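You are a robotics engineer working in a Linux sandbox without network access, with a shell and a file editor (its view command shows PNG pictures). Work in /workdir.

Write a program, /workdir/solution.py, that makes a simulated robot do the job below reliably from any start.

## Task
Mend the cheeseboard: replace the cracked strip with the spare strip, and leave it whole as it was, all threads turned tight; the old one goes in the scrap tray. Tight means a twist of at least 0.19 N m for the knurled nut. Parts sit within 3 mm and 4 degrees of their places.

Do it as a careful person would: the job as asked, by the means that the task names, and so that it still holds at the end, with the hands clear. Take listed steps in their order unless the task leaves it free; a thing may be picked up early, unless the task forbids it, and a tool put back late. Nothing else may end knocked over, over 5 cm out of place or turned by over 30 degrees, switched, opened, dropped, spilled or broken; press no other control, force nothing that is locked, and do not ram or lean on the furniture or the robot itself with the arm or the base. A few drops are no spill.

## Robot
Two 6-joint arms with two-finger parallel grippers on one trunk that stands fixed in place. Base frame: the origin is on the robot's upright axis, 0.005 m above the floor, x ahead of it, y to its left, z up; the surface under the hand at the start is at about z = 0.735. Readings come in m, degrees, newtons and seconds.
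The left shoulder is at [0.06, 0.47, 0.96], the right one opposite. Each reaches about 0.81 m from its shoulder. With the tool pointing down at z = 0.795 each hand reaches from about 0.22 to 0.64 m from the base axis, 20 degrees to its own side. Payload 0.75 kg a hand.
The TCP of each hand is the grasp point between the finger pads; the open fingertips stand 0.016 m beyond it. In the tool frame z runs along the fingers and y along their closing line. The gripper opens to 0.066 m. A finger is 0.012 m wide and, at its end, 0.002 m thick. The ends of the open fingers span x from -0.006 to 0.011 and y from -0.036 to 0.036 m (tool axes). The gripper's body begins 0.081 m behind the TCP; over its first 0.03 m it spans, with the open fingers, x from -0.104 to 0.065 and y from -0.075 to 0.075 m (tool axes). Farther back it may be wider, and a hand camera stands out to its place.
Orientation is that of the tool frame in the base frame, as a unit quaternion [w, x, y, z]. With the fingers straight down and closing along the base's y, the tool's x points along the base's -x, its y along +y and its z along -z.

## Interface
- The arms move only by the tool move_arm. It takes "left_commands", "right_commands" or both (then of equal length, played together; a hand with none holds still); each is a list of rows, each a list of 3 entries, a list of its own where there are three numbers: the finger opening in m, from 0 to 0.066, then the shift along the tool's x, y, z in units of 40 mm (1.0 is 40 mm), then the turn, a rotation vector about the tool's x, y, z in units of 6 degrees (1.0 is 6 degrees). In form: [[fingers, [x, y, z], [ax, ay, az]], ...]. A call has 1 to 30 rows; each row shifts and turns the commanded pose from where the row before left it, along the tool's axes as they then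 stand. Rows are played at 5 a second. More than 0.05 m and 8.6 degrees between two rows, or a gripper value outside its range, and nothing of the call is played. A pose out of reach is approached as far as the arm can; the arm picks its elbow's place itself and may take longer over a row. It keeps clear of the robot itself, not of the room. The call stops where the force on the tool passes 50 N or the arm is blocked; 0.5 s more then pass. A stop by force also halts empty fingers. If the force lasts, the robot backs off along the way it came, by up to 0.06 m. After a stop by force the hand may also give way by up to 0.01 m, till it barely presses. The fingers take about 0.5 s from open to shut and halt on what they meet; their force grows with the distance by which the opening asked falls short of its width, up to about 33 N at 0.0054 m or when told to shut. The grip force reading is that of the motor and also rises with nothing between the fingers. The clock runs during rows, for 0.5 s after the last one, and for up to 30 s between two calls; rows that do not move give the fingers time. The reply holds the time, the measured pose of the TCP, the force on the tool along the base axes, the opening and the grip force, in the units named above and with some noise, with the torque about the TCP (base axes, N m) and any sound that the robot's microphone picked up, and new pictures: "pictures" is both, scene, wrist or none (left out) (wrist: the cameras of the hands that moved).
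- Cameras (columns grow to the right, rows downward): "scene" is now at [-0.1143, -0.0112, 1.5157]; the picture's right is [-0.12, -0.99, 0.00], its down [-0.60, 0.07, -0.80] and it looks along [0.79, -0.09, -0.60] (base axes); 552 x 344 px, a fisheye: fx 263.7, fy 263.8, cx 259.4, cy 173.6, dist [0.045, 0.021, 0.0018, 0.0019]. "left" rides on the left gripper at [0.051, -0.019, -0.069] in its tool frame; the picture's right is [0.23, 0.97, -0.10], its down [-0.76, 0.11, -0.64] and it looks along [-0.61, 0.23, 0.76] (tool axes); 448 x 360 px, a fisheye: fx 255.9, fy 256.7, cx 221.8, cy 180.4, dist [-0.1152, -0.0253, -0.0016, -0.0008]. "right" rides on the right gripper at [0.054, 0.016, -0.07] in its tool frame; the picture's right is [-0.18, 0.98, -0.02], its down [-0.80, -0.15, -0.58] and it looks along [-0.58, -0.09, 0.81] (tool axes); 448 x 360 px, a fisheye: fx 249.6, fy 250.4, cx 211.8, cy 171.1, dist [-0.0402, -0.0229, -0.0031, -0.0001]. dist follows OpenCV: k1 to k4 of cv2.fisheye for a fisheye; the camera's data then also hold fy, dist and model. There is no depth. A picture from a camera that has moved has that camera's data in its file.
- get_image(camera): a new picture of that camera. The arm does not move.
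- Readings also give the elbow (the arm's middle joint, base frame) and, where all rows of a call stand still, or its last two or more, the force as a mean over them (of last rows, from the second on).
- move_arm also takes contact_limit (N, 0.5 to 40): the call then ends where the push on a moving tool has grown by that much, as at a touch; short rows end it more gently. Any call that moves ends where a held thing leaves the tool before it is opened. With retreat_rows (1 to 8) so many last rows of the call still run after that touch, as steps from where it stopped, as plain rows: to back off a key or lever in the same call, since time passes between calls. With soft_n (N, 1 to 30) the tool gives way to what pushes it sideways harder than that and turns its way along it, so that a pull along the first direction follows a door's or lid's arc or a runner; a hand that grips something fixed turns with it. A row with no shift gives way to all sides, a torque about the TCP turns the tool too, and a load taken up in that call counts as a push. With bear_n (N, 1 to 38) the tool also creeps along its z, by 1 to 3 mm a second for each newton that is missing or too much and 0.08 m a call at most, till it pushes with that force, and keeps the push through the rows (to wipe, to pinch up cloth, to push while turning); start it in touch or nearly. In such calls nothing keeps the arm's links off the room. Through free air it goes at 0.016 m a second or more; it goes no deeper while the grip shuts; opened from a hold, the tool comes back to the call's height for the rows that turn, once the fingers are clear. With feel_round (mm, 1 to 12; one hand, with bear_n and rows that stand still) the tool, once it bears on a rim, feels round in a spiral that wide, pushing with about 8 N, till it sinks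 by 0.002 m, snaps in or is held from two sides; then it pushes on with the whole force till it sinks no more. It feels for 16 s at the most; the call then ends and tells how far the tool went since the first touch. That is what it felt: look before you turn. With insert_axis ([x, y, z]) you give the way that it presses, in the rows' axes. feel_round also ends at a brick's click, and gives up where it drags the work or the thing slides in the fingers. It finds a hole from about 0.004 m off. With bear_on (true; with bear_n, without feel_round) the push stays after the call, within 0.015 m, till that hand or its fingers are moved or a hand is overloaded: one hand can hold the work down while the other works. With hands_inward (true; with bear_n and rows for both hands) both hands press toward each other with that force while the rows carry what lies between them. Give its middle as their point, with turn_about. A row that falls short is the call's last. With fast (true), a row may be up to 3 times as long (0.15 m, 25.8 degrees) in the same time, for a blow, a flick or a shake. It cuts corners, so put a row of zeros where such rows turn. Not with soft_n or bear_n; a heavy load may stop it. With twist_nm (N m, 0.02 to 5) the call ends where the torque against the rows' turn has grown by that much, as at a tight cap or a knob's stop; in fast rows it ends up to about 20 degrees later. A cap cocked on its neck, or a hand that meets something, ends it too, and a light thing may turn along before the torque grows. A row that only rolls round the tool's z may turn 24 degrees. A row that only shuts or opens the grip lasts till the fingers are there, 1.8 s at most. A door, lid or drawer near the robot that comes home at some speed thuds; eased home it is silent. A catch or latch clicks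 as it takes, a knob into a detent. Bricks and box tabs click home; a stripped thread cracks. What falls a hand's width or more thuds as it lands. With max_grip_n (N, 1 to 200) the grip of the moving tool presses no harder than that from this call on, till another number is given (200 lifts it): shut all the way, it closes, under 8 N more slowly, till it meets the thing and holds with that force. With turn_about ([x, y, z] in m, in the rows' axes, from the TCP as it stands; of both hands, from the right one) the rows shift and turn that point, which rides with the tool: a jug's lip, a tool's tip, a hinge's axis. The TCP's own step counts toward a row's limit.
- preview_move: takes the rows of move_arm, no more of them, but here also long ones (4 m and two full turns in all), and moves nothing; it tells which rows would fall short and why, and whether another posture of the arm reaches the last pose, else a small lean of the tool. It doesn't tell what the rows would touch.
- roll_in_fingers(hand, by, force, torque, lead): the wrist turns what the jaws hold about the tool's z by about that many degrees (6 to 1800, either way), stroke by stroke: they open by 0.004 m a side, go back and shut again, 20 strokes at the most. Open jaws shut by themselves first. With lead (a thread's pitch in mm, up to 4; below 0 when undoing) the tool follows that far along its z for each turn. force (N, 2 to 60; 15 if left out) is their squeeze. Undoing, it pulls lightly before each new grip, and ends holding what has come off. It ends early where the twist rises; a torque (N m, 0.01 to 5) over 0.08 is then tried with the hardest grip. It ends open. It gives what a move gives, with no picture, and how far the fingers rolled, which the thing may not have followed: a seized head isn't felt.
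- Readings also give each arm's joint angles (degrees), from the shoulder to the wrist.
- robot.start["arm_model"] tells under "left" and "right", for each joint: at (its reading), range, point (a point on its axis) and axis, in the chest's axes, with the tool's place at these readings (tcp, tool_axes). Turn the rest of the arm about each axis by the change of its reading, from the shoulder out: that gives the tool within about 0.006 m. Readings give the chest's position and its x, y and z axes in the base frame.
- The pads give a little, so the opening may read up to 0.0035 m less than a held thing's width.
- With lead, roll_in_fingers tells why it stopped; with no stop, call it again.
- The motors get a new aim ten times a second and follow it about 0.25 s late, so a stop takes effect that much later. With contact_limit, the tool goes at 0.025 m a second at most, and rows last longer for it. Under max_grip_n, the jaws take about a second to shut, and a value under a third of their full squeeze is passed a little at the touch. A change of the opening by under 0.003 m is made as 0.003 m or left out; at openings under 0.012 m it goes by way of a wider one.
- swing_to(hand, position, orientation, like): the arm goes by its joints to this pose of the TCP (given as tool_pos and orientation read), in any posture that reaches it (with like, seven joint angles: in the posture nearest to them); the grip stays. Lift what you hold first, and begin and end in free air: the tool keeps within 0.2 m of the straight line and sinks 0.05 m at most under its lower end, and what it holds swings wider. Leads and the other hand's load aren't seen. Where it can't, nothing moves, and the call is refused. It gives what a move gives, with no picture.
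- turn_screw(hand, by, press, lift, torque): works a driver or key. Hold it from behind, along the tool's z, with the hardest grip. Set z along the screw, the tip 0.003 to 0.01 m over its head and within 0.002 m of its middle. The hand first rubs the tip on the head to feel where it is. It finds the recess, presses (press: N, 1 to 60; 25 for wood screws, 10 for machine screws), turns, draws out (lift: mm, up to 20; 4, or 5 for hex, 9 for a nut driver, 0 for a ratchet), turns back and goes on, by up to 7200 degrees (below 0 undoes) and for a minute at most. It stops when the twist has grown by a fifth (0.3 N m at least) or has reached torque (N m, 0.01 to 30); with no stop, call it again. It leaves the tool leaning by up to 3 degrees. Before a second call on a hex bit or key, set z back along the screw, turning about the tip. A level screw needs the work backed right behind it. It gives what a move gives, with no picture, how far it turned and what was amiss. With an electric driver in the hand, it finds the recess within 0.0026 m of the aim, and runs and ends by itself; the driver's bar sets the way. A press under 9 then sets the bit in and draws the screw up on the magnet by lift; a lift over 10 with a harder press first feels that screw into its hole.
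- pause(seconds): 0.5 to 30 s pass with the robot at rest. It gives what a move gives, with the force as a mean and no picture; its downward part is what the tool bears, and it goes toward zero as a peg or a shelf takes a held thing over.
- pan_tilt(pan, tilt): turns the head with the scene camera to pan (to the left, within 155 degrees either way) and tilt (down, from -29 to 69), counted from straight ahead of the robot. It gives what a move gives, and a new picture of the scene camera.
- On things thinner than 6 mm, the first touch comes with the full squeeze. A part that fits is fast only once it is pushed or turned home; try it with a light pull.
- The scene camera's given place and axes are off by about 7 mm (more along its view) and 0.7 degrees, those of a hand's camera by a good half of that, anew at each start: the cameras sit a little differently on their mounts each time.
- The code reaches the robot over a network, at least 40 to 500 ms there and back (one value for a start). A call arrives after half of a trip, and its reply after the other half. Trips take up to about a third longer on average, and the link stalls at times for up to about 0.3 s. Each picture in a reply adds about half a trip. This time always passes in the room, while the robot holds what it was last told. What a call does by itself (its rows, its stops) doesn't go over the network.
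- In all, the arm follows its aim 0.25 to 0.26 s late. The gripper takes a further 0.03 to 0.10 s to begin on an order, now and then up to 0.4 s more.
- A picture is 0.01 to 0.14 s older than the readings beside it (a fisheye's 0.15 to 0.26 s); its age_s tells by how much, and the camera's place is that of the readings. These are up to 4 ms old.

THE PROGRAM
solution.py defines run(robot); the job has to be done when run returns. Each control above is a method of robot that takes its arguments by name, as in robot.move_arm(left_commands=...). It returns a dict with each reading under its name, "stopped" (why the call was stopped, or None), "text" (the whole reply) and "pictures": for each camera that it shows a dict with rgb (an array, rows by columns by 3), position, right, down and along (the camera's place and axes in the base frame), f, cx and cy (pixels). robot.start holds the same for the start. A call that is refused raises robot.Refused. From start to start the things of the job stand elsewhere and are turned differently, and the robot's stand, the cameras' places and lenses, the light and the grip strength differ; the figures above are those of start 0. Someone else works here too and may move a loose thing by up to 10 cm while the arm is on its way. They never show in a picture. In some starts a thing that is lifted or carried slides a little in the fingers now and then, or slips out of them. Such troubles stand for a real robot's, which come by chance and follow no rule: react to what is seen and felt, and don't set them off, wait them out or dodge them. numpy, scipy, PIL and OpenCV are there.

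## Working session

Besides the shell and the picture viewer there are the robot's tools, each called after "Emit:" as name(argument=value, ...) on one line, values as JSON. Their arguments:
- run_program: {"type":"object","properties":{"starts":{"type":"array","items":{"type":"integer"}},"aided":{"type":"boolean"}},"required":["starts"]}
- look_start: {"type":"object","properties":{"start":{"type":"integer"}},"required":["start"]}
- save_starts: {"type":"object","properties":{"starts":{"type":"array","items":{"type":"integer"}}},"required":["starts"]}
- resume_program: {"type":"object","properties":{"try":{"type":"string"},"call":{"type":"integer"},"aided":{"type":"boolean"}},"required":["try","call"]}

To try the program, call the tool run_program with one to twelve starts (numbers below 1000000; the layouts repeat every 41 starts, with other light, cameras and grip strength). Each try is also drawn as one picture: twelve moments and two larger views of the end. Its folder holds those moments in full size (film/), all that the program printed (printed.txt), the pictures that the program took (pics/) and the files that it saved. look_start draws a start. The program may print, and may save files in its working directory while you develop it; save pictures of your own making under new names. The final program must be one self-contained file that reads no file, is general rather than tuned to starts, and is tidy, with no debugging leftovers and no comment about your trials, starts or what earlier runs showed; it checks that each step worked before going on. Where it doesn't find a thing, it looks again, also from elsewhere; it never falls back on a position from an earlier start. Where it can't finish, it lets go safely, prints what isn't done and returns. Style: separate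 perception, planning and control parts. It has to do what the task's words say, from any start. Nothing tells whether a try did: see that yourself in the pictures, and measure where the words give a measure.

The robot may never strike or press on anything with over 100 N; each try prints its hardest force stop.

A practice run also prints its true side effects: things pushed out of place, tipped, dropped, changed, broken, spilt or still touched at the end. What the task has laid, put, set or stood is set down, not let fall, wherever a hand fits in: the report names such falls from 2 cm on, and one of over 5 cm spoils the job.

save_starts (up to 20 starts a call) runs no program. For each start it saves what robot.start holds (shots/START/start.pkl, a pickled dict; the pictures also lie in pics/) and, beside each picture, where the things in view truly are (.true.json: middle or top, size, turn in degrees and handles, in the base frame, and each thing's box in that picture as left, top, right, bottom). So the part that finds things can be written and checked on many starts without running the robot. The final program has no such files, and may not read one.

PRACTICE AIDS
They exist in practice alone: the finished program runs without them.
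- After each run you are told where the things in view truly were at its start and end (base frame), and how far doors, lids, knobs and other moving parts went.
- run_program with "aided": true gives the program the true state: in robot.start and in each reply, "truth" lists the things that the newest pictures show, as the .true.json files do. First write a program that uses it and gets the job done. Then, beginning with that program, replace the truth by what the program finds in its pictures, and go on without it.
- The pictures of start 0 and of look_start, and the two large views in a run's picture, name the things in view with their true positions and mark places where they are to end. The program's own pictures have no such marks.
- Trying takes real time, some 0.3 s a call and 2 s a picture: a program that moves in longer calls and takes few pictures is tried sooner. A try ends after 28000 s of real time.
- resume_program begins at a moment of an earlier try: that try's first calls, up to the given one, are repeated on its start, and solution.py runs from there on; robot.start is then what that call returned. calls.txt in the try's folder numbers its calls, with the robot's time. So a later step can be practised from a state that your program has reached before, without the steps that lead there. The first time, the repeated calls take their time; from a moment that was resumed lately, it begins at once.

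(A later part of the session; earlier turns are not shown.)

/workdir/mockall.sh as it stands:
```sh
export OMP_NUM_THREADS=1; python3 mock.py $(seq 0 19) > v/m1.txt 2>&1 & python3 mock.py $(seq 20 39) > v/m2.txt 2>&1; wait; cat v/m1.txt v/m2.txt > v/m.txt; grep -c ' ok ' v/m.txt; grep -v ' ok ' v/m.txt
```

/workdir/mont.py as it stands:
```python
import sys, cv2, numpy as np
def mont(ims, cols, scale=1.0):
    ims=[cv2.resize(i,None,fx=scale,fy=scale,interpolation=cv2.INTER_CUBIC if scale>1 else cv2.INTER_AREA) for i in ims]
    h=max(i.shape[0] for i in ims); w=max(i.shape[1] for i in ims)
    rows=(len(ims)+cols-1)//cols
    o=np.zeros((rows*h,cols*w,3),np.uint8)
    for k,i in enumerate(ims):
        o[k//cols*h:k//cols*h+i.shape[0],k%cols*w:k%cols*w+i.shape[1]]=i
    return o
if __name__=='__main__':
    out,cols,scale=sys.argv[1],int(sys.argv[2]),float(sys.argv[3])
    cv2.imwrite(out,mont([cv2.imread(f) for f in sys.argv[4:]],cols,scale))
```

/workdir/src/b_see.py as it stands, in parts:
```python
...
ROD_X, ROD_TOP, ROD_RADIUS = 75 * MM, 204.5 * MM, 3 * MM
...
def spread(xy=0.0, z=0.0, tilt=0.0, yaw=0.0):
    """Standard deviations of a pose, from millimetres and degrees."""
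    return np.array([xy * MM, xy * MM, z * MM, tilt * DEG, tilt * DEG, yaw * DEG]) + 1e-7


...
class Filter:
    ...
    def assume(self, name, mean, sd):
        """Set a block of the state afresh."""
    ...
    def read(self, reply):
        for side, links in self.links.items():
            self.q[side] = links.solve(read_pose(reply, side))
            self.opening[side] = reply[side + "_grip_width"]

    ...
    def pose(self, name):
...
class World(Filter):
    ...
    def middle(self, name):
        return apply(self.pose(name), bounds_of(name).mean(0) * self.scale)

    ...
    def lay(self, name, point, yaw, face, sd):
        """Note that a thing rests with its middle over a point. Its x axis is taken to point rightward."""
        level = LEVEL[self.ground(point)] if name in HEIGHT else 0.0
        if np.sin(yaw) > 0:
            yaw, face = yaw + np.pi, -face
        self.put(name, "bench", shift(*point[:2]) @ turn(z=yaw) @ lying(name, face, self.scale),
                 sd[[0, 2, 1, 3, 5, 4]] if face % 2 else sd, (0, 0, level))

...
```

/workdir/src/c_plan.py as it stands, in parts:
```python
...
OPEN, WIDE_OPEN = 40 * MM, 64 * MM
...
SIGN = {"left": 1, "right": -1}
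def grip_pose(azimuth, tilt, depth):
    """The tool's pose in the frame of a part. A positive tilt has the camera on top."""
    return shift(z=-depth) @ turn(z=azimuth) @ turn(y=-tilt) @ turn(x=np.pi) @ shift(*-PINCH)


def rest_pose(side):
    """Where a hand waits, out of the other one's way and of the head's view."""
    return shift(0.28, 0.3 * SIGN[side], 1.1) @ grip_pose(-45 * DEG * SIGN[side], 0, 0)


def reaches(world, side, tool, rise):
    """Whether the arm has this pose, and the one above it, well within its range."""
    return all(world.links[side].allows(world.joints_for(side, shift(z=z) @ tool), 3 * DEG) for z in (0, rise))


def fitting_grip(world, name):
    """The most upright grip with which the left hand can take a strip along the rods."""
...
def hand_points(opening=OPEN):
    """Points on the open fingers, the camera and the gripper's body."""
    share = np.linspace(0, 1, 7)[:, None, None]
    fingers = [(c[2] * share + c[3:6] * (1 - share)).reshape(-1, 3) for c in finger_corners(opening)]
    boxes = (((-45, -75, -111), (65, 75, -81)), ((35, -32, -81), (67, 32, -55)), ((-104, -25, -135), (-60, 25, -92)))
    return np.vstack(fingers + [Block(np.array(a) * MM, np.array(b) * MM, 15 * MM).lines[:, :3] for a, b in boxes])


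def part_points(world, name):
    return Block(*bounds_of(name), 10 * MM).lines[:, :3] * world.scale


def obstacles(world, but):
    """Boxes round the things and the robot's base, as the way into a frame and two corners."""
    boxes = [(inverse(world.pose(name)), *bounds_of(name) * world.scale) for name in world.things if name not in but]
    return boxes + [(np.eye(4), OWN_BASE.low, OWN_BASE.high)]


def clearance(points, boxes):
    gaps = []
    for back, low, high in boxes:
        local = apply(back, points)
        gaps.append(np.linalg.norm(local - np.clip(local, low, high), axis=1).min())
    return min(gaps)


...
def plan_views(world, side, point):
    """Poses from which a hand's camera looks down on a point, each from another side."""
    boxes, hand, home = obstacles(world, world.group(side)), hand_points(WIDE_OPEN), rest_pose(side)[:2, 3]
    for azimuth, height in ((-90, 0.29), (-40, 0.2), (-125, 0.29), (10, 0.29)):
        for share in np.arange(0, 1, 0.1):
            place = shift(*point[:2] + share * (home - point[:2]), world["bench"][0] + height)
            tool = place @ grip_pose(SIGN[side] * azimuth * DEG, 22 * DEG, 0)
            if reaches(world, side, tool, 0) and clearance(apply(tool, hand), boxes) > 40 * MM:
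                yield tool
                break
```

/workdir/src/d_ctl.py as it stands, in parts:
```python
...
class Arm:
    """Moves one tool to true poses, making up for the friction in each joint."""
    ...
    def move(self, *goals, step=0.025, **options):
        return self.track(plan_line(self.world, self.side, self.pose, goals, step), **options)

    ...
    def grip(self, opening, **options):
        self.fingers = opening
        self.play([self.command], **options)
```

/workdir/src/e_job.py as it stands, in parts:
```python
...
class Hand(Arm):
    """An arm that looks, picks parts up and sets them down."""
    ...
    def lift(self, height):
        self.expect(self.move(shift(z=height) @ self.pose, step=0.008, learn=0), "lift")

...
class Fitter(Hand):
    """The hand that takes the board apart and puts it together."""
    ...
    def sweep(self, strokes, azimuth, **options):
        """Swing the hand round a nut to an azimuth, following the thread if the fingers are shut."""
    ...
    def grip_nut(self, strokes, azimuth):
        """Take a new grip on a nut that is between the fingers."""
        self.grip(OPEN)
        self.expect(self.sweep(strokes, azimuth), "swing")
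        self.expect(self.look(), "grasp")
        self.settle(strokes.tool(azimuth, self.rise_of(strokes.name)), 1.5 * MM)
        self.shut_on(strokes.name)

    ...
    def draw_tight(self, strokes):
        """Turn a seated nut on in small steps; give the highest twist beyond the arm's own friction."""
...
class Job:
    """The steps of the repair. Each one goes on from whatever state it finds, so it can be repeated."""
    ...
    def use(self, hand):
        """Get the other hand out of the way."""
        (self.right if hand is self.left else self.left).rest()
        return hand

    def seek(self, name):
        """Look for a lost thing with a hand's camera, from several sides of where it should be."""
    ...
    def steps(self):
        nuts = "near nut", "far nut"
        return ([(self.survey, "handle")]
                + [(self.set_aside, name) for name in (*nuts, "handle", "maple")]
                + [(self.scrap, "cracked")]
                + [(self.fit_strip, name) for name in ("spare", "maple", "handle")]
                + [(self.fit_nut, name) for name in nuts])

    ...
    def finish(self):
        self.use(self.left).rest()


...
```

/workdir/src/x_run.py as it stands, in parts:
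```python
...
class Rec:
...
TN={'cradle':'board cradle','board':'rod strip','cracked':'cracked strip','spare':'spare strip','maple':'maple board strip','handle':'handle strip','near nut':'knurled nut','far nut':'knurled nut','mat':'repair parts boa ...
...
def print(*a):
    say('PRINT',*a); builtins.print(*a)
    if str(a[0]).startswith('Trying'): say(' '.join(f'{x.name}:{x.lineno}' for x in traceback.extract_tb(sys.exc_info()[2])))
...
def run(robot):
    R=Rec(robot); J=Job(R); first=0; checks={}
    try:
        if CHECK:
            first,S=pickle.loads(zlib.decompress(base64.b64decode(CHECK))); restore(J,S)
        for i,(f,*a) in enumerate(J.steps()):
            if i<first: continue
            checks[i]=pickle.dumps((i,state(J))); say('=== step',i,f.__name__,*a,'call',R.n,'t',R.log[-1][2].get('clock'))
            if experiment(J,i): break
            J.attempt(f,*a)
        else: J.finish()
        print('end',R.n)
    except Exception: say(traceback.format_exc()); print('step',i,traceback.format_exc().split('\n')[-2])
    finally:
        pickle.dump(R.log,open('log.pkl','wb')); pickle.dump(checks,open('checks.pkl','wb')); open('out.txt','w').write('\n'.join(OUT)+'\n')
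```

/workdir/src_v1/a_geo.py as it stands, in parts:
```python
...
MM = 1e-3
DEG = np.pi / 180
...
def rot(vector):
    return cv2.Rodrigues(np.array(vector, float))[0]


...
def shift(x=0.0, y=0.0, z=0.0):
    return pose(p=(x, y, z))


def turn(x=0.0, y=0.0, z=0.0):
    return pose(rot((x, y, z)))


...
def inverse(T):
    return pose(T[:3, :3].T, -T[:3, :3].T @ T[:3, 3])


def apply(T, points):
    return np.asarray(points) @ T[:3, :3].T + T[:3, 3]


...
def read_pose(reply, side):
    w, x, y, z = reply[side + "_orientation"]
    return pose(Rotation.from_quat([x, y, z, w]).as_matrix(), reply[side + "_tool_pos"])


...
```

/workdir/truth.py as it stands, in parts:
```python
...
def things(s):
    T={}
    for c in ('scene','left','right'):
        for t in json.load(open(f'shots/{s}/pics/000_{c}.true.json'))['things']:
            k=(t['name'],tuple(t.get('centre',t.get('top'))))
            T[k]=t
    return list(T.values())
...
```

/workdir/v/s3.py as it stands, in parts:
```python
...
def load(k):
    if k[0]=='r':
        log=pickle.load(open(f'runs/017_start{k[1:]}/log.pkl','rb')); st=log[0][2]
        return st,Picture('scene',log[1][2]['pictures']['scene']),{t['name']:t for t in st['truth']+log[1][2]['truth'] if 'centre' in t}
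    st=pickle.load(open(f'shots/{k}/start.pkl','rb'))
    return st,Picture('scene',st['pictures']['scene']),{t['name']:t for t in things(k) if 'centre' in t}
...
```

```bash
cd /workdir && python3 - <<'E'
s=open('src/c_plan.py').read()
s=s.replace("grip_pose(-45 * DEG * SIGN[side], 0, 0)","grip_pose(-135 * DEG * SIGN[side], 0, 0)")
a=s.index('    for azimuth, height in ((-90')
s=s[:a]+'''    for azimuth, tilt, height in ((-95, 22, 0.29), (-170, 0, 0.2), (-130, 15, 0.29), (-225, -10, 0.29)):
        aslant = turn(z=SIGN[side] * azimuth * DEG) @ shift(x=height * np.tan((22 - tilt) * DEG), z=height)
        view = shift(*point[:2]) @ world.pose("bench") @ aslant @ grip_pose(0, tilt * DEG, 0)
        for share in np.arange(0, 1, 0.1):
            tool = shift(*share * (home - view[:2, 3])) @ view
            if reaches(world, side, tool, 0) and clearance(apply(tool, hand), boxes) > 40 * MM:
                yield tool
                break
'''
open('src/c_plan.py','w').write(s)
E
cat > mock.py <<'E'
"""kinematic dry run: reach and planning on all layouts"""
import sys; sys.path.insert(0,'src')
import x_run
from x_run import *
from truth import things
class Fake:
    Refused=Exception
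    def __init__(s,k):
        s.start=pickle.load(open(f'shots/{k}/start.pkl','rb')); T=things(k)
        names={t['name']:t for t in T if 'centre' in t}
        if 'repair parts board' not in names:
            sp=names['spare strip']; y=sp['yaw']*DEG; sc=sp['size'][0]/.22
            T.append(dict(name='repair parts board',centre=[sp['centre'][0]+.09*sc*np.sin(y),sp['centre'][1]-.09*sc*np.cos(y),0],yaw=sp['yaw']))
        if 'board cradle' not in names:
            r=names['rod strip']; T.append(dict(name='board cradle',centre=r['centre'],yaw=r['yaw'],foot_top_z=[r['foot_top_z'][0]-.014]))
        s.start['truth']=T; s.T={a:read_pose(s.start,a) for a in('left','right')}; s.r=dict(s.start); s.r['text']=''
    def move_arm(s,**k):
        for a in s.T:
            for f,d,w in k.get(a+'_commands',[]):
                s.T[a]=s.T[a]@pose(rot(np.array(w)*6*DEG),np.array(d)*.04); s.r['clock']+=.2
                s.r[a+'_grip_width']=max(f,.0225)
            x,y,z,w=Rotation.from_matrix(s.T[a][:3,:3]).as_quat(); s.r[a+'_orientation']=[w,x,y,z]; s.r[a+'_tool_pos']=s.T[a][:3,:3+1][:,3].copy()
        s.r['clock']+=.8
        return s.r
def truth_find(J):
    W=J.world; tr={t['name']:t for t in J.robot.start['truth'] if 'centre' in t}
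    W.assume('scale',[tr['handle strip']['size'][0]/.22],[.01]); W.assume('bench',[tr['board cradle']['foot_top_z'][0]],[.003])
    for n in W.LOOSE: t=tr[TN[n]]; W.lay(n,np.array(t['centre']),t['yaw']*DEG,0,spread())
    J.unplaced=set()
Arm.lead=lambda s,q,w:np.zeros(6)
Hand.look=lambda s,*a,**k:True
def off(s,name):
    p=s.pose; s.move(shift(z=.014)@p); t=sys._getframe(1).f_code.co_name=='unscrew'
    if not t: s.move(p)
    return t
Fitter.comes_off=off
def sd(s,st):
    s.grip_nut(st,st.last); s.sweep(st,st.first,twist_nm=1); s.draw_tight(st); s.grip(OPEN); s.lift(.025); INFO.append(f'[{st.tilt/DEG:.0f},{st.span/DEG:.0f}]'); return 1.
Fitter.screw_down=sd
Hand.lower=lambda s,gap:s.move(shift(z=-gap)@s.pose)
import c_plan,e_job
e_job.print=lambda *a:None
_r=c_plan.roomiest
def rr(world,name,options,ground,enough):
    rest,grips=_r(world,name,options,ground,enough)
    c=clearance(apply(rest,np.vstack([part_points(world,name)]+[apply(g,hand_points()) for g in grips.values()])),obstacles(world,(name,ground)))
    e=f'{name[:2]}({rest[0,3]:.2f},{rest[1,3]:.2f}){c*1000:.0f}'
    if (len(options)>100 or c<.01) and e not in INFO: INFO.append(e)
    return rest,grips
c_plan.roomiest=rr
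if __name__=='__main__':
  for k in map(int,sys.argv[1:]):
    INFO=[]; R=Rec(Fake(k)); J=Job(R); t=time.time(); truth_find(J); f=truth_find; a=''
    try:
        J.use(J.left).rest()
        for n in J.world.LOOSE: J.seek(n); INFO.append(str(len(list(plan_views(J.world,'right' if n=='tray' else 'left',J.world.middle(n))))))
        g=fitting_grip(J.world,'spare'); INFO.append('t%.0f %s'%(np.arccos(-g[2,2])/DEG,(apply(inverse(g),np.array([-ROD_X,0,ROD_TOP-.124])*J.world.scale)[::2]/MM).round()))
        for i,(f,*a) in enumerate(J.steps()): f(*a)
        J.finish(); res='ok'
    except Trouble as e: res=f'FAIL {f.__name__} {a} {e} '+' '.join(f'{x.name}:{x.lineno}' for x in traceback.extract_tb(e.__traceback__)[2:])
    print(k,res,round(R._r.r['clock']),R.n,f'{time.time()-t:.0f}s',*INFO); sys.stdout.flush()
E
time bash mockall.sh; cut -c1-190 v/m.txt | head -44
```

```text
40
0 ok 751 288 19s 4 4 4 4 t16 [-47. -92.] ne(0.49,0.48)23 fa(0.44,0.48)25 ha(0.50,0.35)17 ma(0.43,0.33)19 cr(0.39,0.07)25 [0,330] [-40,108]
1 ok 670 239 17s 4 4 4 4 t12 [-50. -88.] ne(0.35,0.50)19 fa(0.31,0.50)16 ha(0.37,0.37)17 ma(0.30,0.36)17 cr(0.30,0.04)25 [0,336] [0,330]
2 ok 647 234 16s 4 4 4 4 t12 [-54. -96.] ne(0.44,0.55)29 fa(0.40,0.55)18 ha(0.44,0.41)18 ma(0.37,0.41)18 cr(0.30,0.03)22 [0,330] [0,330]
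3 ok 656 236 17s 4 4 4 4 t12 [-56. -99.] ne(0.41,0.55)29 fa(0.37,0.55)18 ha(0.32,0.40)20 ma(0.25,0.43)20 cr(0.26,0.03)20 [0,330] [0,336]
4 ok 759 289 18s 4 4 4 4 t12 [-54. -96.] ne(0.41,0.43)21 fa(0.35,0.43)28 ha(0.42,0.29)18 ma(0.33,0.29)16 cr(0.31,0.03)22 [0,330] [-40,108]
5 ok 666 263 15s 4 4 4 4 t12 [-53. -94.] ne(0.45,0.52)29 fa(0.40,0.52)17 ha(0.45,0.38)18 ma(0.38,0.38)18 cr(0.31,0.03)23 [0,330] [-8,150]
6 ok 660 237 18s 4 4 4 4 t12 [-52. -92.] ne(0.38,0.53)23 fa(0.34,0.53)17 ha(0.40,0.39)16 ma(0.33,0.39)17 cr(0.30,0.10)24 [0,336] [0,336]
7 ok 748 280 19s 4 4 4 4 t12 [-53. -93.] ne(0.45,0.50)23 fa(0.39,0.50)27 ha(0.45,0.36)17 ma(0.36,0.34)17 cr(0.33,0.04)24 [0,330] [-24,120]
8 ok 654 234 17s 4 4 4 4 t12 [-51. -90.] ne(0.37,0.52)22 fa(0.33,0.52)17 ha(0.37,0.38)17 ma(0.31,0.38)16 cr(0.27,-0.10)22 [0,336] [0,336]
9 ok 670 258 11s 4 4 4 4 t12 [-53. -95.] ne(0.31,0.51)58 fa(0.25,0.51)17 ha(0.34,0.38)18 ma(0.27,0.34)18 cr(0.26,0.04)23 [0,330] [-8,174]
10 ok 763 279 14s 4 4 4 4 t12 [-56. -99.] ne(0.39,0.49)23 fa(0.33,0.49)28 ha(0.31,0.34)16 ma(0.24,0.37)16 cr(0.28,0.02)20 [0,330] [-24,132]
11 ok 748 277 16s 4 4 4 4 t12 [-55. -97.] ne(0.41,0.51)24 fa(0.35,0.51)28 ha(0.42,0.36)17 ma(0.33,0.36)16 cr(0.28,0.08)38 [0,336] [-24,126]
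12 ok 646 234 16s 4 4 4 4 t12 [-49. -88.] ne(0.42,0.54)26 fa(0.38,0.55)16 ha(0.42,0.41)17 ma(0.35,0.41)17 cr(0.30,0.07)25 [0,330] [0,336]
13 ok 767 284 13s 4 4 4 4 t12 [ -56. -100.] ne(0.40,0.49)23 fa(0.34,0.49)29 ha(0.33,0.33)17 ma(0.26,0.35)20 cr(0.31,0.03)25 [0,330] [-40,120]
14 ok 657 235 17s 4 4 4 4 t12 [-54. -95.] ne(0.36,0.55)25 fa(0.32,0.55)18 ha(0.38,0.41)18 ma(0.31,0.40)18 cr(0.27,0.02)23 [0,336] [0,336]
15 ok 650 235 16s 4 4 4 4 t12 [-55. -98.] ne(0.44,0.55)30 fa(0.39,0.56)18 ha(0.35,0.41)17 ma(0.28,0.44)20 cr(0.30,0.11)21 [0,330] [0,330]
16 ok 657 235 16s 4 4 4 4 t12 [-54. -95.] ne(0.37,0.53)25 fa(0.33,0.53)18 ha(0.38,0.39)18 ma(0.32,0.39)18 cr(0.27,0.07)23 [0,330] [0,336]
17 ok 738 268 16s 4 4 4 4 t12 [-51. -90.] ne(0.42,0.52)22 fa(0.36,0.51)25 ha(0.43,0.38)16 ma(0.37,0.36)16 cr(0.33,0.12)24 [0,330] [-16,144]
18 ok 725 260 12s 4 4 4 4 t12 [-52. -93.] ne(0.46,0.52)28 fa(0.42,0.52)17 ha(0.46,0.38)18 ma(0.39,0.38)17 cr(0.31,0.03)21 [0,330] [-16,162]
19 ok 748 281 11s 4 4 4 4 t12 [-51. -90.] ne(0.42,0.46)19 fa(0.37,0.45)23 ha(0.41,0.32)16 ma(0.34,0.31)16 cr(0.32,0.03)24 [0,330] [-32,120]
20 ok 764 300 17s 4 4 4 4 t12 [-51. -90.] ne(0.42,0.44)19 fa(0.37,0.44)26 ha(0.43,0.31)16 ma(0.37,0.28)17 cr(0.33,0.02)24 [0,330] [-32,96]
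21 ok 654 235 16s 4 4 4 4 t12 [-51. -91.] ne(0.42,0.56)27 fa(0.38,0.56)17 ha(0.44,0.43)17 ma(0.37,0.42)17 cr(0.30,0.08)23 [0,336] [0,336]
22 ok 667 256 16s 4 4 4 4 t12 [-51. -90.] ne(0.40,0.48)23 fa(0.34,0.49)28 ha(0.39,0.35)16 ma(0.33,0.35)17 cr(0.27,0.12)19 [0,330] [-8,186]
23 ok 732 266 16s 4 4 4 4 t12 [-50. -89.] ne(0.38,0.50)18 fa(0.33,0.50)26 ha(0.40,0.37)17 ma(0.33,0.34)20 cr(0.31,0.04)24 [0,330] [-16,144]
24 ok 776 302 17s 4 4 4 4 t12 [-55. -97.] ne(0.42,0.47)22 fa(0.37,0.47)28 ha(0.44,0.33)18 ma(0.35,0.32)16 cr(0.34,0.04)31 [0,330] [-32,96]
25 ok 752 277 18s 4 4 4 4 t12 [-52. -92.] ne(0.40,0.49)20 fa(0.34,0.49)26 ha(0.42,0.36)17 ma(0.33,0.33)18 cr(0.34,0.03)24 [0,330] [-32,132]
26 ok 755 284 15s 4 4 4 4 t12 [-52. -92.] ne(0.44,0.45)24 fa(0.39,0.45)27 ha(0.45,0.31)18 ma(0.36,0.29)19 cr(0.33,0.03)24 [0,336] [-40,114]
27 ok 651 236 17s 4 4 4 4 t12 [-53. -94.] ne(0.37,0.62)29 fa(0.33,0.61)17 ha(0.39,0.48)17 ma(0.33,0.47)18 cr(0.31,0.03)24 [0,330] [0,336]
28 ok 660 237 16s 4 4 4 4 t12 [-49. -87.] ne(0.35,0.50)18 fa(0.31,0.50)16 ha(0.36,0.37)16 ma(0.30,0.37)16 cr(0.28,0.02)25 [0,336] [0,330]
29 ok 738 275 13s 4 4 4 4 t12 [-53. -95.] ne(0.48,0.50)28 fa(0.42,0.51)27 ha(0.48,0.36)18 ma(0.39,0.35)17 cr(0.31,0.03)20 [0,330] [-24,126]
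30 ok 746 276 12s 4 4 4 4 t12 [-54. -96.] ne(0.45,0.50)29 fa(0.40,0.50)28 ha(0.46,0.35)18 ma(0.37,0.36)16 cr(0.33,0.04)22 [0,336] [-32,126]
31 ok 663 237 16s 4 4 4 4 t12 [-56. -98.] ne(0.40,0.58)30 fa(0.35,0.58)18 ha(0.31,0.43)18 ma(0.40,0.43)13 cr(0.29,0.03)21 [0,330] [0,336]
32 ok 660 256 15s 4 4 4 4 t12 [-49. -87.] ne(0.45,0.49)25 fa(0.39,0.50)25 ha(0.43,0.36)16 ma(0.37,0.37)16 cr(0.29,0.08)25 [0,330] [-8,186]
33 ok 753 276 16s 4 4 4 4 t12 [-55. -98.] ne(0.45,0.56)29 fa(0.39,0.56)28 ha(0.37,0.41)16 ma(0.30,0.43)19 cr(0.32,0.15)10 [0,330] [-24,132]
34 ok 647 234 17s 4 4 4 4 t12 [-54. -96.] ne(0.44,0.53)29 fa(0.39,0.54)18 ha(0.43,0.39)18 ma(0.37,0.40)18 cr(0.28,0.02)22 [0,330] [0,330]
35 ok 663 237 17s 4 4 4 4 t12 [-56. -99.] ne(0.33,0.54)23 fa(0.28,0.54)18 ha(0.25,0.39)18 ma(0.32,0.39)11 cr(0.25,-0.13)16 [0,330] [0,330]
36 ok 755 284 17s 4 4 4 4 t12 [-52. -92.] ne(0.50,0.50)28 fa(0.45,0.50)27 ha(0.50,0.36)17 ma(0.42,0.35)16 cr(0.37,0.07)24 [0,330] [-32,114]
37 ok 750 284 15s 4 4 4 4 t12 [-49. -87.] ne(0.42,0.47)17 fa(0.37,0.48)21 ha(0.40,0.32)20 ma(0.34,0.33)19 cr(0.33,0.04)25 [0,336] [-32,114]
38 ok 742 267 14s 4 4 4 4 t12 [-54. -96.] ne(0.40,0.51)25 fa(0.34,0.51)28 ha(0.41,0.36)18 ma(0.32,0.36)16 cr(0.31,0.04)22 [0,336] [-24,144]
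39 ok 652 234 11s 4 4 4 4 t12 [-50. -89.] ne(0.37,0.52)22 fa(0.33,0.52)16 ha(0.37,0.38)17 ma(0.30,0.38)17 cr(0.26,0.02)23 [0,336] [0,336]
real	5m16.059s
user	10m22.597s
sys	0m0.324s
```

```bash
cd /workdir && sed -i 's/R=Rec(robot); J=Job(R); first=0/R=CUR[0]=Rec(robot); J=Job(R); first=0/' src/x_run.py && cat > src/x_e8.py <<'E'
def experiment(J,i): return i>=1
E
./mk.sh a_geo.py b_see.py c_plan.py d_ctl.py e_job.py x_run.py x_e8.py
```

```text
(no output)
```

Emit:
run_program(starts=[9,12,35,20], aided=true)

```text
start 9: the program ran to its end; ended at 96 s after 20 calls; force stops 0; side effects: none; picture: runs/021_start9/film.png
truly, at the start (base frame, m): rod strip middle [0.372, 0.09, 0.854], turned -88.0 degrees; padauk board strip middle [0.372, 0.09, 0.795], turned -88.0 degrees; maple board strip middle [0.372, 0.09, 0.815], turned -88.0 degrees; spare strip middle [0.425, 0.386, 0.772], turned -88.0 degrees; maple board strip middle [0.372, 0.09, 0.882], turned -88.0 degrees; handle strip middle [0.372, 0.09, 0.918], turned -88.0 degrees; knurled nut middle [0.37, 0.166, 0.948], turned -88.0 degrees; knurled nut middle [0.375, 0.013, 0.948], turned -88.0 degrees; cracked strip middle [0.372, 0.09, 0.849], turned -88.0 degrees; scrap tray top [0.35, -0.23, 0.747], turned -90.0 degrees; board cradle middle [0.372, 0.09, 0.76], turned -88.0 degrees; repair parts board middle [0.299, 0.395, 0.751], turned -82.0 degrees; scrap tray middle [0.35, -0.23, 0.763], turned -90.0 degrees; leaflet middle [0.582, 0.011, 0.876], turned -81.0 degrees
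truly, at the end (base frame, m): rod strip middle [0.372, 0.09, 0.854], turned -88.0 degrees; padauk board strip middle [0.372, 0.09, 0.795], turned -88.0 degrees; maple board strip middle [0.372, 0.09, 0.815], turned -88.0 degrees; spare strip middle [0.425, 0.386, 0.772], turned -88.0 degrees; maple board strip middle [0.372, 0.09, 0.882], turned -88.0 degrees; handle strip middle [0.372, 0.09, 0.918], turned -88.0 degrees; knurled nut middle [0.37, 0.166, 0.948], turned -88.0 degrees; knurled nut middle [0.375, 0.013, 0.948], turned -88.0 degrees; cracked strip middle [0.372, 0.09, 0.849], turned -88.0 degrees; scrap tray top [0.35, -0.23, 0.747], turned -90.0 degrees; board cradle middle [0.372, 0.09, 0.76], turned -88.0 degrees; leaflet middle [0.582, 0.011, 0.876], turned -81.0 degrees; scrap tray middle [0.35, -0.23, 0.763], turned -90.0 degrees; repair parts board middle [0.299, 0.395, 0.751], turned -82.0 degrees
end 20

start 12: the program ran to its end; ended at 74 s after 16 calls; force stops 0; side effects: none; picture: runs/021_start12/film.png
truly, at the start (base frame, m): rod strip middle [0.408, 0.14, 0.833], turned -92.0 degrees; padauk board strip middle [0.408, 0.14, 0.778], turned -92.0 degrees; maple board strip middle [0.408, 0.14, 0.797], turned -92.0 degrees; spare strip middle [0.475, 0.433, 0.758], turned -92.0 degrees; maple board strip middle [0.408, 0.14, 0.86], turned -92.0 degrees; handle strip middle [0.408, 0.14, 0.893], turned -92.0 degrees; knurled nut middle [0.411, 0.211, 0.921], turned -92.0 degrees; knurled nut middle [0.405, 0.069, 0.921], turned -92.0 degrees; cracked strip middle [0.408, 0.14, 0.828], turned -92.0 degrees; scrap tray top [0.381, -0.162, 0.734], turned -61.0 degrees; scrap tray middle [0.381, -0.162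, 0.749], turned -61.0 degrees; board cradle middle [0.408, 0.14, 0.746], turned -92.0 degrees; repair parts board middle [0.39, 0.436, 0.737], turned -92.0 degrees
truly, at the end (base frame, m): rod strip middle [0.408, 0.14, 0.833], turned -92.0 degrees; padauk board strip middle [0.408, 0.14, 0.778], turned -92.0 degrees; maple board strip middle [0.408, 0.14, 0.797], turned -92.0 degrees; spare strip middle [0.475, 0.433, 0.758], turned -92.0 degrees; maple board strip middle [0.408, 0.14, 0.86], turned -92.0 degrees; handle strip middle [0.408, 0.14, 0.893], turned -92.0 degrees; knurled nut middle [0.411, 0.211, 0.921], turned -92.0 degrees; knurled nut middle [0.405, 0.069, 0.921], turned -92.0 degrees; cracked strip middle [0.408, 0.14, 0.828], turned -92.0 degrees; scrap tray top [0.381, -0.162, 0.734], turned -61.0 degrees; board cradle middle [0.408, 0.14, 0.746], turned -92.0 degrees; repair parts board middle [0.39, 0.436, 0.737], turned -92.0 degrees; scrap tray middle [0.381, -0.162, 0.749], turned -61.0 degrees; leaflet middle [0.735, 0.109, 0.863], turned -91.0 degrees
end 16

start 35: the program ran to its end; ended at 66 s after 16 calls; force stops 0; side effects: none; picture: runs/021_start35/film.png
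truly, at the start (base frame, m): rod strip middle [0.344, 0.127, 0.851], turned -88.0 degrees; padauk board strip middle [0.344, 0.127, 0.789], turned -88.0 degrees; maple board strip middle [0.344, 0.127, 0.81], turned -88.0 degrees; spare strip middle [0.4, 0.424, 0.765], turned -88.0 degrees; maple board strip middle [0.344, 0.127, 0.881], turned -88.0 degrees; handle strip middle [0.344, 0.127, 0.918], turned -88.0 degrees; knurled nut middle [0.341, 0.207, 0.949], turned -88.0 degrees; knurled nut middle [0.346, 0.047, 0.949], turned -88.0 degrees; cracked strip middle [0.344, 0.127, 0.845], turned -88.0 degrees; scrap tray top [0.392, -0.185, 0.738], turned -69.0 degrees; board cradle middle [0.344, 0.127, 0.752], turned -88.0 degrees; leaflet middle [0.602, 0.22, 0.867], turned -96.0 degrees; scrap tray middle [0.392, -0.185, 0.755], turned -69.0 degrees; repair parts board middle [0.304, 0.421, 0.742], turned -88.0 degrees
truly, at the end (base frame, m): rod strip middle [0.344, 0.127, 0.851], turned -88.0 degrees; padauk board strip middle [0.344, 0.127, 0.789], turned -88.0 degrees; maple board strip middle [0.344, 0.127, 0.81], turned -88.0 degrees; spare strip middle [0.4, 0.424, 0.765], turned -88.0 degrees; maple board strip middle [0.344, 0.127, 0.881], turned -88.0 degrees; handle strip middle [0.344, 0.127, 0.918], turned -88.0 degrees; knurled nut middle [0.341, 0.207, 0.949], turned -88.0 degrees; knurled nut middle [0.346, 0.047, 0.949], turned -88.0 degrees; cracked strip middle [0.344, 0.127, 0.845], turned -88.0 degrees; scrap tray top [0.392, -0.185, 0.738], turned -69.0 degrees; board cradle middle [0.344, 0.127, 0.752], turned -88.0 degrees; leaflet middle [0.602, 0.22, 0.867], turned -96.0 degrees; repair parts board middle [0.304, 0.421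, 0.742], turned -88.0 degrees; scrap tray middle [0.392, -0.185, 0.755], turned -69.0 degrees
end 16

start 20: the program ran to its end; ended at 79 s after 16 calls; force stops 0; side effects: none; picture: runs/021_start20/film.png
truly, at the start (base frame, m): rod strip middle [0.442, 0.036, 0.841], turned -88.0 degrees; padauk board strip middle [0.442, 0.036, 0.785], turned -88.0 degrees; maple board strip middle [0.442, 0.036, 0.804], turned -88.0 degrees; spare strip middle [0.487, 0.333, 0.764], turned -88.0 degrees; maple board strip middle [0.442, 0.036, 0.868], turned -88.0 degrees; handle strip middle [0.442, 0.036, 0.902], turned -88.0 degrees; knurled nut middle [0.439, 0.108, 0.93], turned -88.0 degrees; knurled nut middle [0.445, -0.037, 0.93], turned -88.0 degrees; cracked strip middle [0.442, 0.036, 0.836], turned -88.0 degrees; scrap tray top [0.451, -0.255, 0.74], turned -82.0 degrees; board cradle middle [0.442, 0.036, 0.752], turned -88.0 degrees; scrap tray middle [0.451, -0.255, 0.755], turned -82.0 degrees; repair parts board middle [0.4, 0.329, 0.743], turned -88.0 degrees
truly, at the end (base frame, m): rod strip middle [0.442, 0.036, 0.841], turned -88.0 degrees; padauk board strip middle [0.442, 0.036, 0.785], turned -88.0 degrees; maple board strip middle [0.442, 0.036, 0.804], turned -88.0 degrees; spare strip middle [0.487, 0.333, 0.764], turned -88.0 degrees; maple board strip middle [0.442, 0.036, 0.868], turned -88.0 degrees; handle strip middle [0.442, 0.036, 0.902], turned -88.0 degrees; knurled nut middle [0.439, 0.108, 0.93], turned -88.0 degrees; knurled nut middle [0.445, -0.037, 0.93], turned -88.0 degrees; cracked strip middle [0.442, 0.036, 0.836], turned -88.0 degrees; scrap tray top [0.451, -0.255, 0.74], turned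 -82.0 degrees; board cradle middle [0.442, 0.036, 0.752], turned -88.0 degrees; leaflet middle [0.716, -0.046, 0.868], turned -102.0 degrees; repair parts board middle [0.4, 0.329, 0.743], turned -88.0 degrees; scrap tray middle [0.451, -0.255, 0.755], turned -82.0 degrees
end 16
```

```bash
cd /workdir; for s in 9 12 35; do grep -v truth runs/021_start$s/out.txt | cut -c1-200; python3 -c "
from truth import things
print([t['size'][0]/.22 for t in things($s) if t['name']=='handle strip'])"; done; grep truth runs/021_start*/out.txt | cut -c1-200 | tail -5; python3 mont.py v/a.png 4 0.5 runs/021_start9/o0*.jpg
```

```text
=== step 0 survey handle call 0 t 0.00
   find scene tray True moved [ 345.8  -215.89    1.68] yaw -90 face 0 support 0.91 scale 1.011
   find scene cradle True moved [367.2  103.16  -0.44] yaw -88 face 0 support 0.60 scale 1.015
   find scene mat True moved [ 679.11 -367.51    2.55] yaw -98 face 0 support 0.42 scale 1.008
   find scene spare True moved [417.68 399.73  41.15] yaw -87 face 0 support 0.56 scale 1.006
   find right tray True moved [ 1.86 -1.31  0.93] yaw -92 face 0 support 0.93 scale 1.010
5 t 41 lookr 1.2s tray tray:0.93 
   find left cradle True moved [ 8.42 -9.3   0.22] yaw -88 face 0 support 0.62 scale 1.014
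8 t 50 lookl 3.0s cradle cradle:0.62 
   find right mat False moved [0. 0. 0.] yaw -98 face 0  scale 1.014
11 t 61 lookr 1.4s mat  
   find right mat True moved [17.71  1.01  2.39] yaw -92 face 0 support 0.55 scale 1.003
13 t 69 lookr 2.7s mat mat:0.55 
   find left spare True moved [ 1.79 -9.59 -0.19] yaw -87 face 0 support 0.55 scale 1.050
16 t 80 lookl 5.8s spare cradle:0.50 spare:0.55 
18 t 91 lookl 0.2s cradle cradle:0.64 spare:0.22 
20 t 95 lookl 0.2s cradle cradle:0.72 
=== step 1 set_aside near nut call 20 t 95.20
PRINT end 20
[1.0181818181818183]
=== step 0 survey handle call 0 t 0.00
   find scene tray True moved [ 366.31 -149.61   -1.88] yaw -61 face 0 support 0.83 scale 0.913
   find scene cradle True moved [394.15 147.69   1.77] yaw -91 face 0 support 0.60 scale 0.921
   find scene mat True moved [375.5  437.7    1.37] yaw -92 face 0 support 0.60 scale 0.919
   find scene spare True moved [454.48 437.65  45.2 ] yaw -91 face 0 support 0.48 scale 0.918
   find right tray True moved [ 8.69 -0.2  -5.67] yaw -56 face 0 support 0.89 scale 0.930
5 t 38 lookr 1.6s tray tray:0.89 
   find left cradle True moved [16.96 -7.34  0.4 ] yaw -89 face 0 support 0.70 scale 0.932
8 t 46 lookl 2.9s cradle cradle:0.70 
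   find left mat True moved [-7.1   0.36 -2.1 ] yaw -92 face 0 support 0.69 scale 0.942
10 t 54 lookl 2.4s mat cradle:0.58 mat:0.69 
   find left spare True moved [20.44 -4.69  0.38] yaw -92 face 0 support 0.63 scale 0.937
12 t 60 lookl 5.0s spare cradle:0.51 mat:0.42 spare:0.63 
14 t 70 lookl 0.2s cradle cradle:0.73 mat:0.31 spare:0.60 
16 t 73 lookl 0.2s cradle cradle:0.75 mat:0.40 
=== step 1 set_aside near nut call 16 t 73.40
PRINT end 16
[0.9454545454545454]
=== step 0 survey handle call 0 t 0.00
   find scene tray True moved [ 388.31 -180.03    1.69] yaw -70 face 0 support 0.86 scale 1.029
   find scene cradle True moved [345.85 120.06   0.84] yaw -88 face 0 support 0.61 scale 1.039
   find scene mat True moved [372.7  409.47  -0.74] yaw -90 face 0 support 0.57 scale 1.040
   find scene spare True moved [405.48 414.59  49.13] yaw -88 face 0 support 0.53 scale 1.043
   find right tray True moved [-1.23 -2.81  2.92] yaw -68 face 0 support 0.93 scale 1.032
5 t 35 lookr 1.4s tray tray:0.93 
   find left cradle True moved [-8.54 -0.6   0.62] yaw -89 face 0 support 0.73 scale 1.036
8 t 42 lookl 2.9s cradle cradle:0.73 
   find left mat True moved [-2.99  7.19 -0.67] yaw -89 face 0 support 0.43 scale 1.073
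10 t 50 lookl 2.2s mat cradle:0.65 mat:0.43 
   find left spare True moved [-5.62  3.51 13.12] yaw -89 face 0 support 0.71 scale 1.072
12 t 54 lookl 4.2s spare cradle:0.62 mat:0.42 spare:0.71 
14 t 63 lookl 0.2s cradle cradle:0.77 mat:0.55 spare:0.67 
16 t 66 lookl 0.2s cradle cradle:0.73 mat:0.17 
=== step 1 set_aside near nut call 16 t 66.30
PRINT end 16
[1.0681818181818181]
runs/021_start9/out.txt:      truth spare d[ -7.  14. -11.] tilt0 yaw-88.0
runs/021_start9/out.txt:      truth spare d[-7. 14. -9.] tilt0 yaw-88.0
runs/021_start9/out.txt:      truth spare d[ -6.   4. -24.] tilt0 yaw-88.0 cracked d[ -3.   3. -11.] tilt0 yaw-88.0 maple d[-3.  3. -9.] tilt0 yaw-88.0
runs/021_start9/out.txt:      truth spare d[ -5.   3. -23.] tilt0 yaw-88.0 cracked d[ -4.   3. -10.] tilt0 yaw-88.0
runs/021_start9/out.txt:      truth spare d[ -6.   3. -22.] tilt0 yaw-88.0 cracked d[-3.  4. -9.] tilt0 yaw-88.0
```

View /workdir/v/a.png

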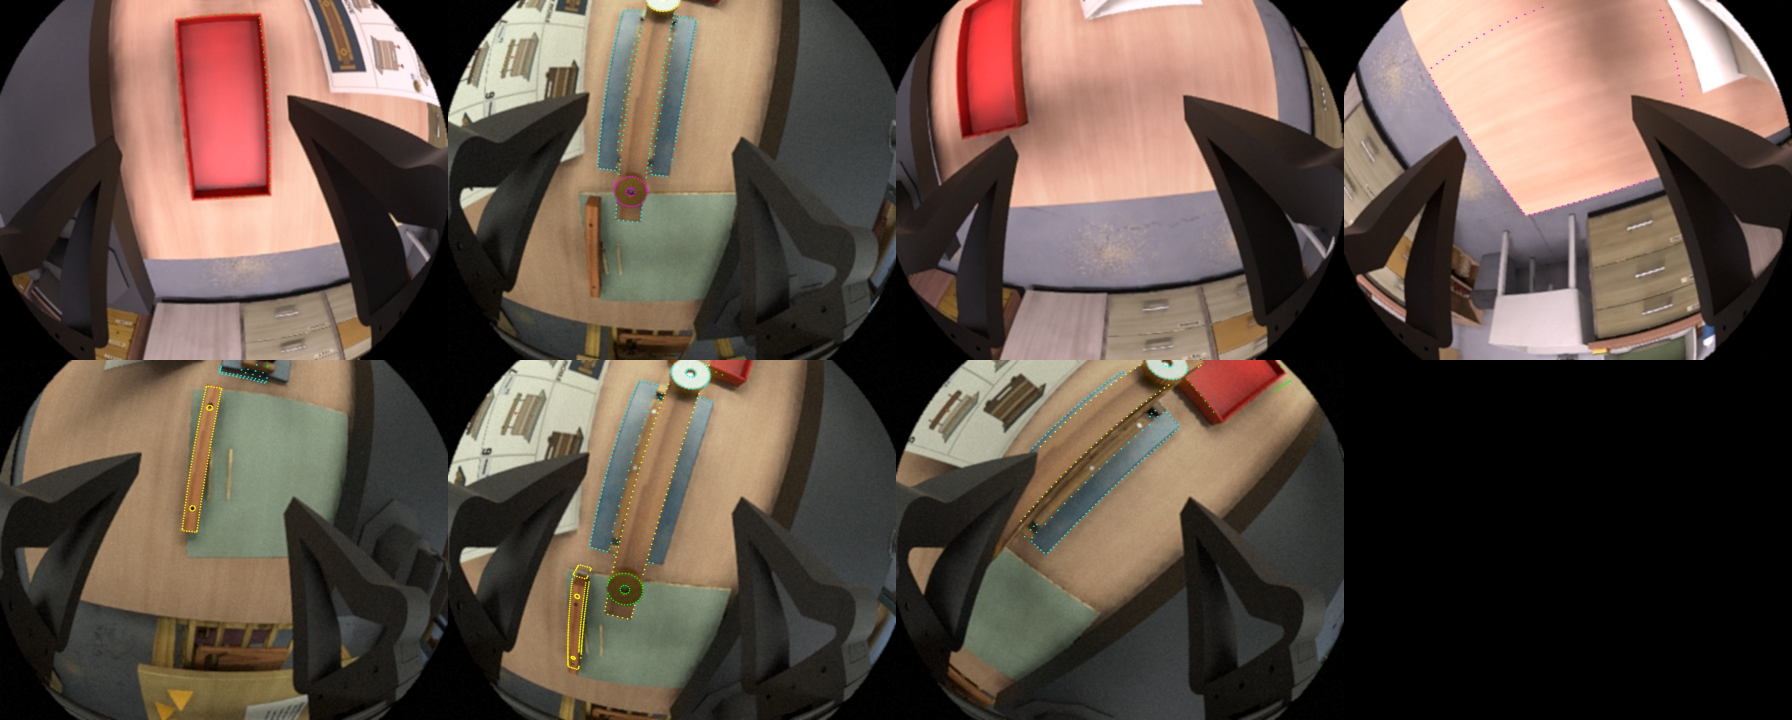

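```bash
cd /workdir && python3 mont.py v/a.png 3 0.62 runs/021_start12/o01{0,2,4}.jpg runs/021_start35/o01{0,4,6}.jpg
```

```text
(no output)
```

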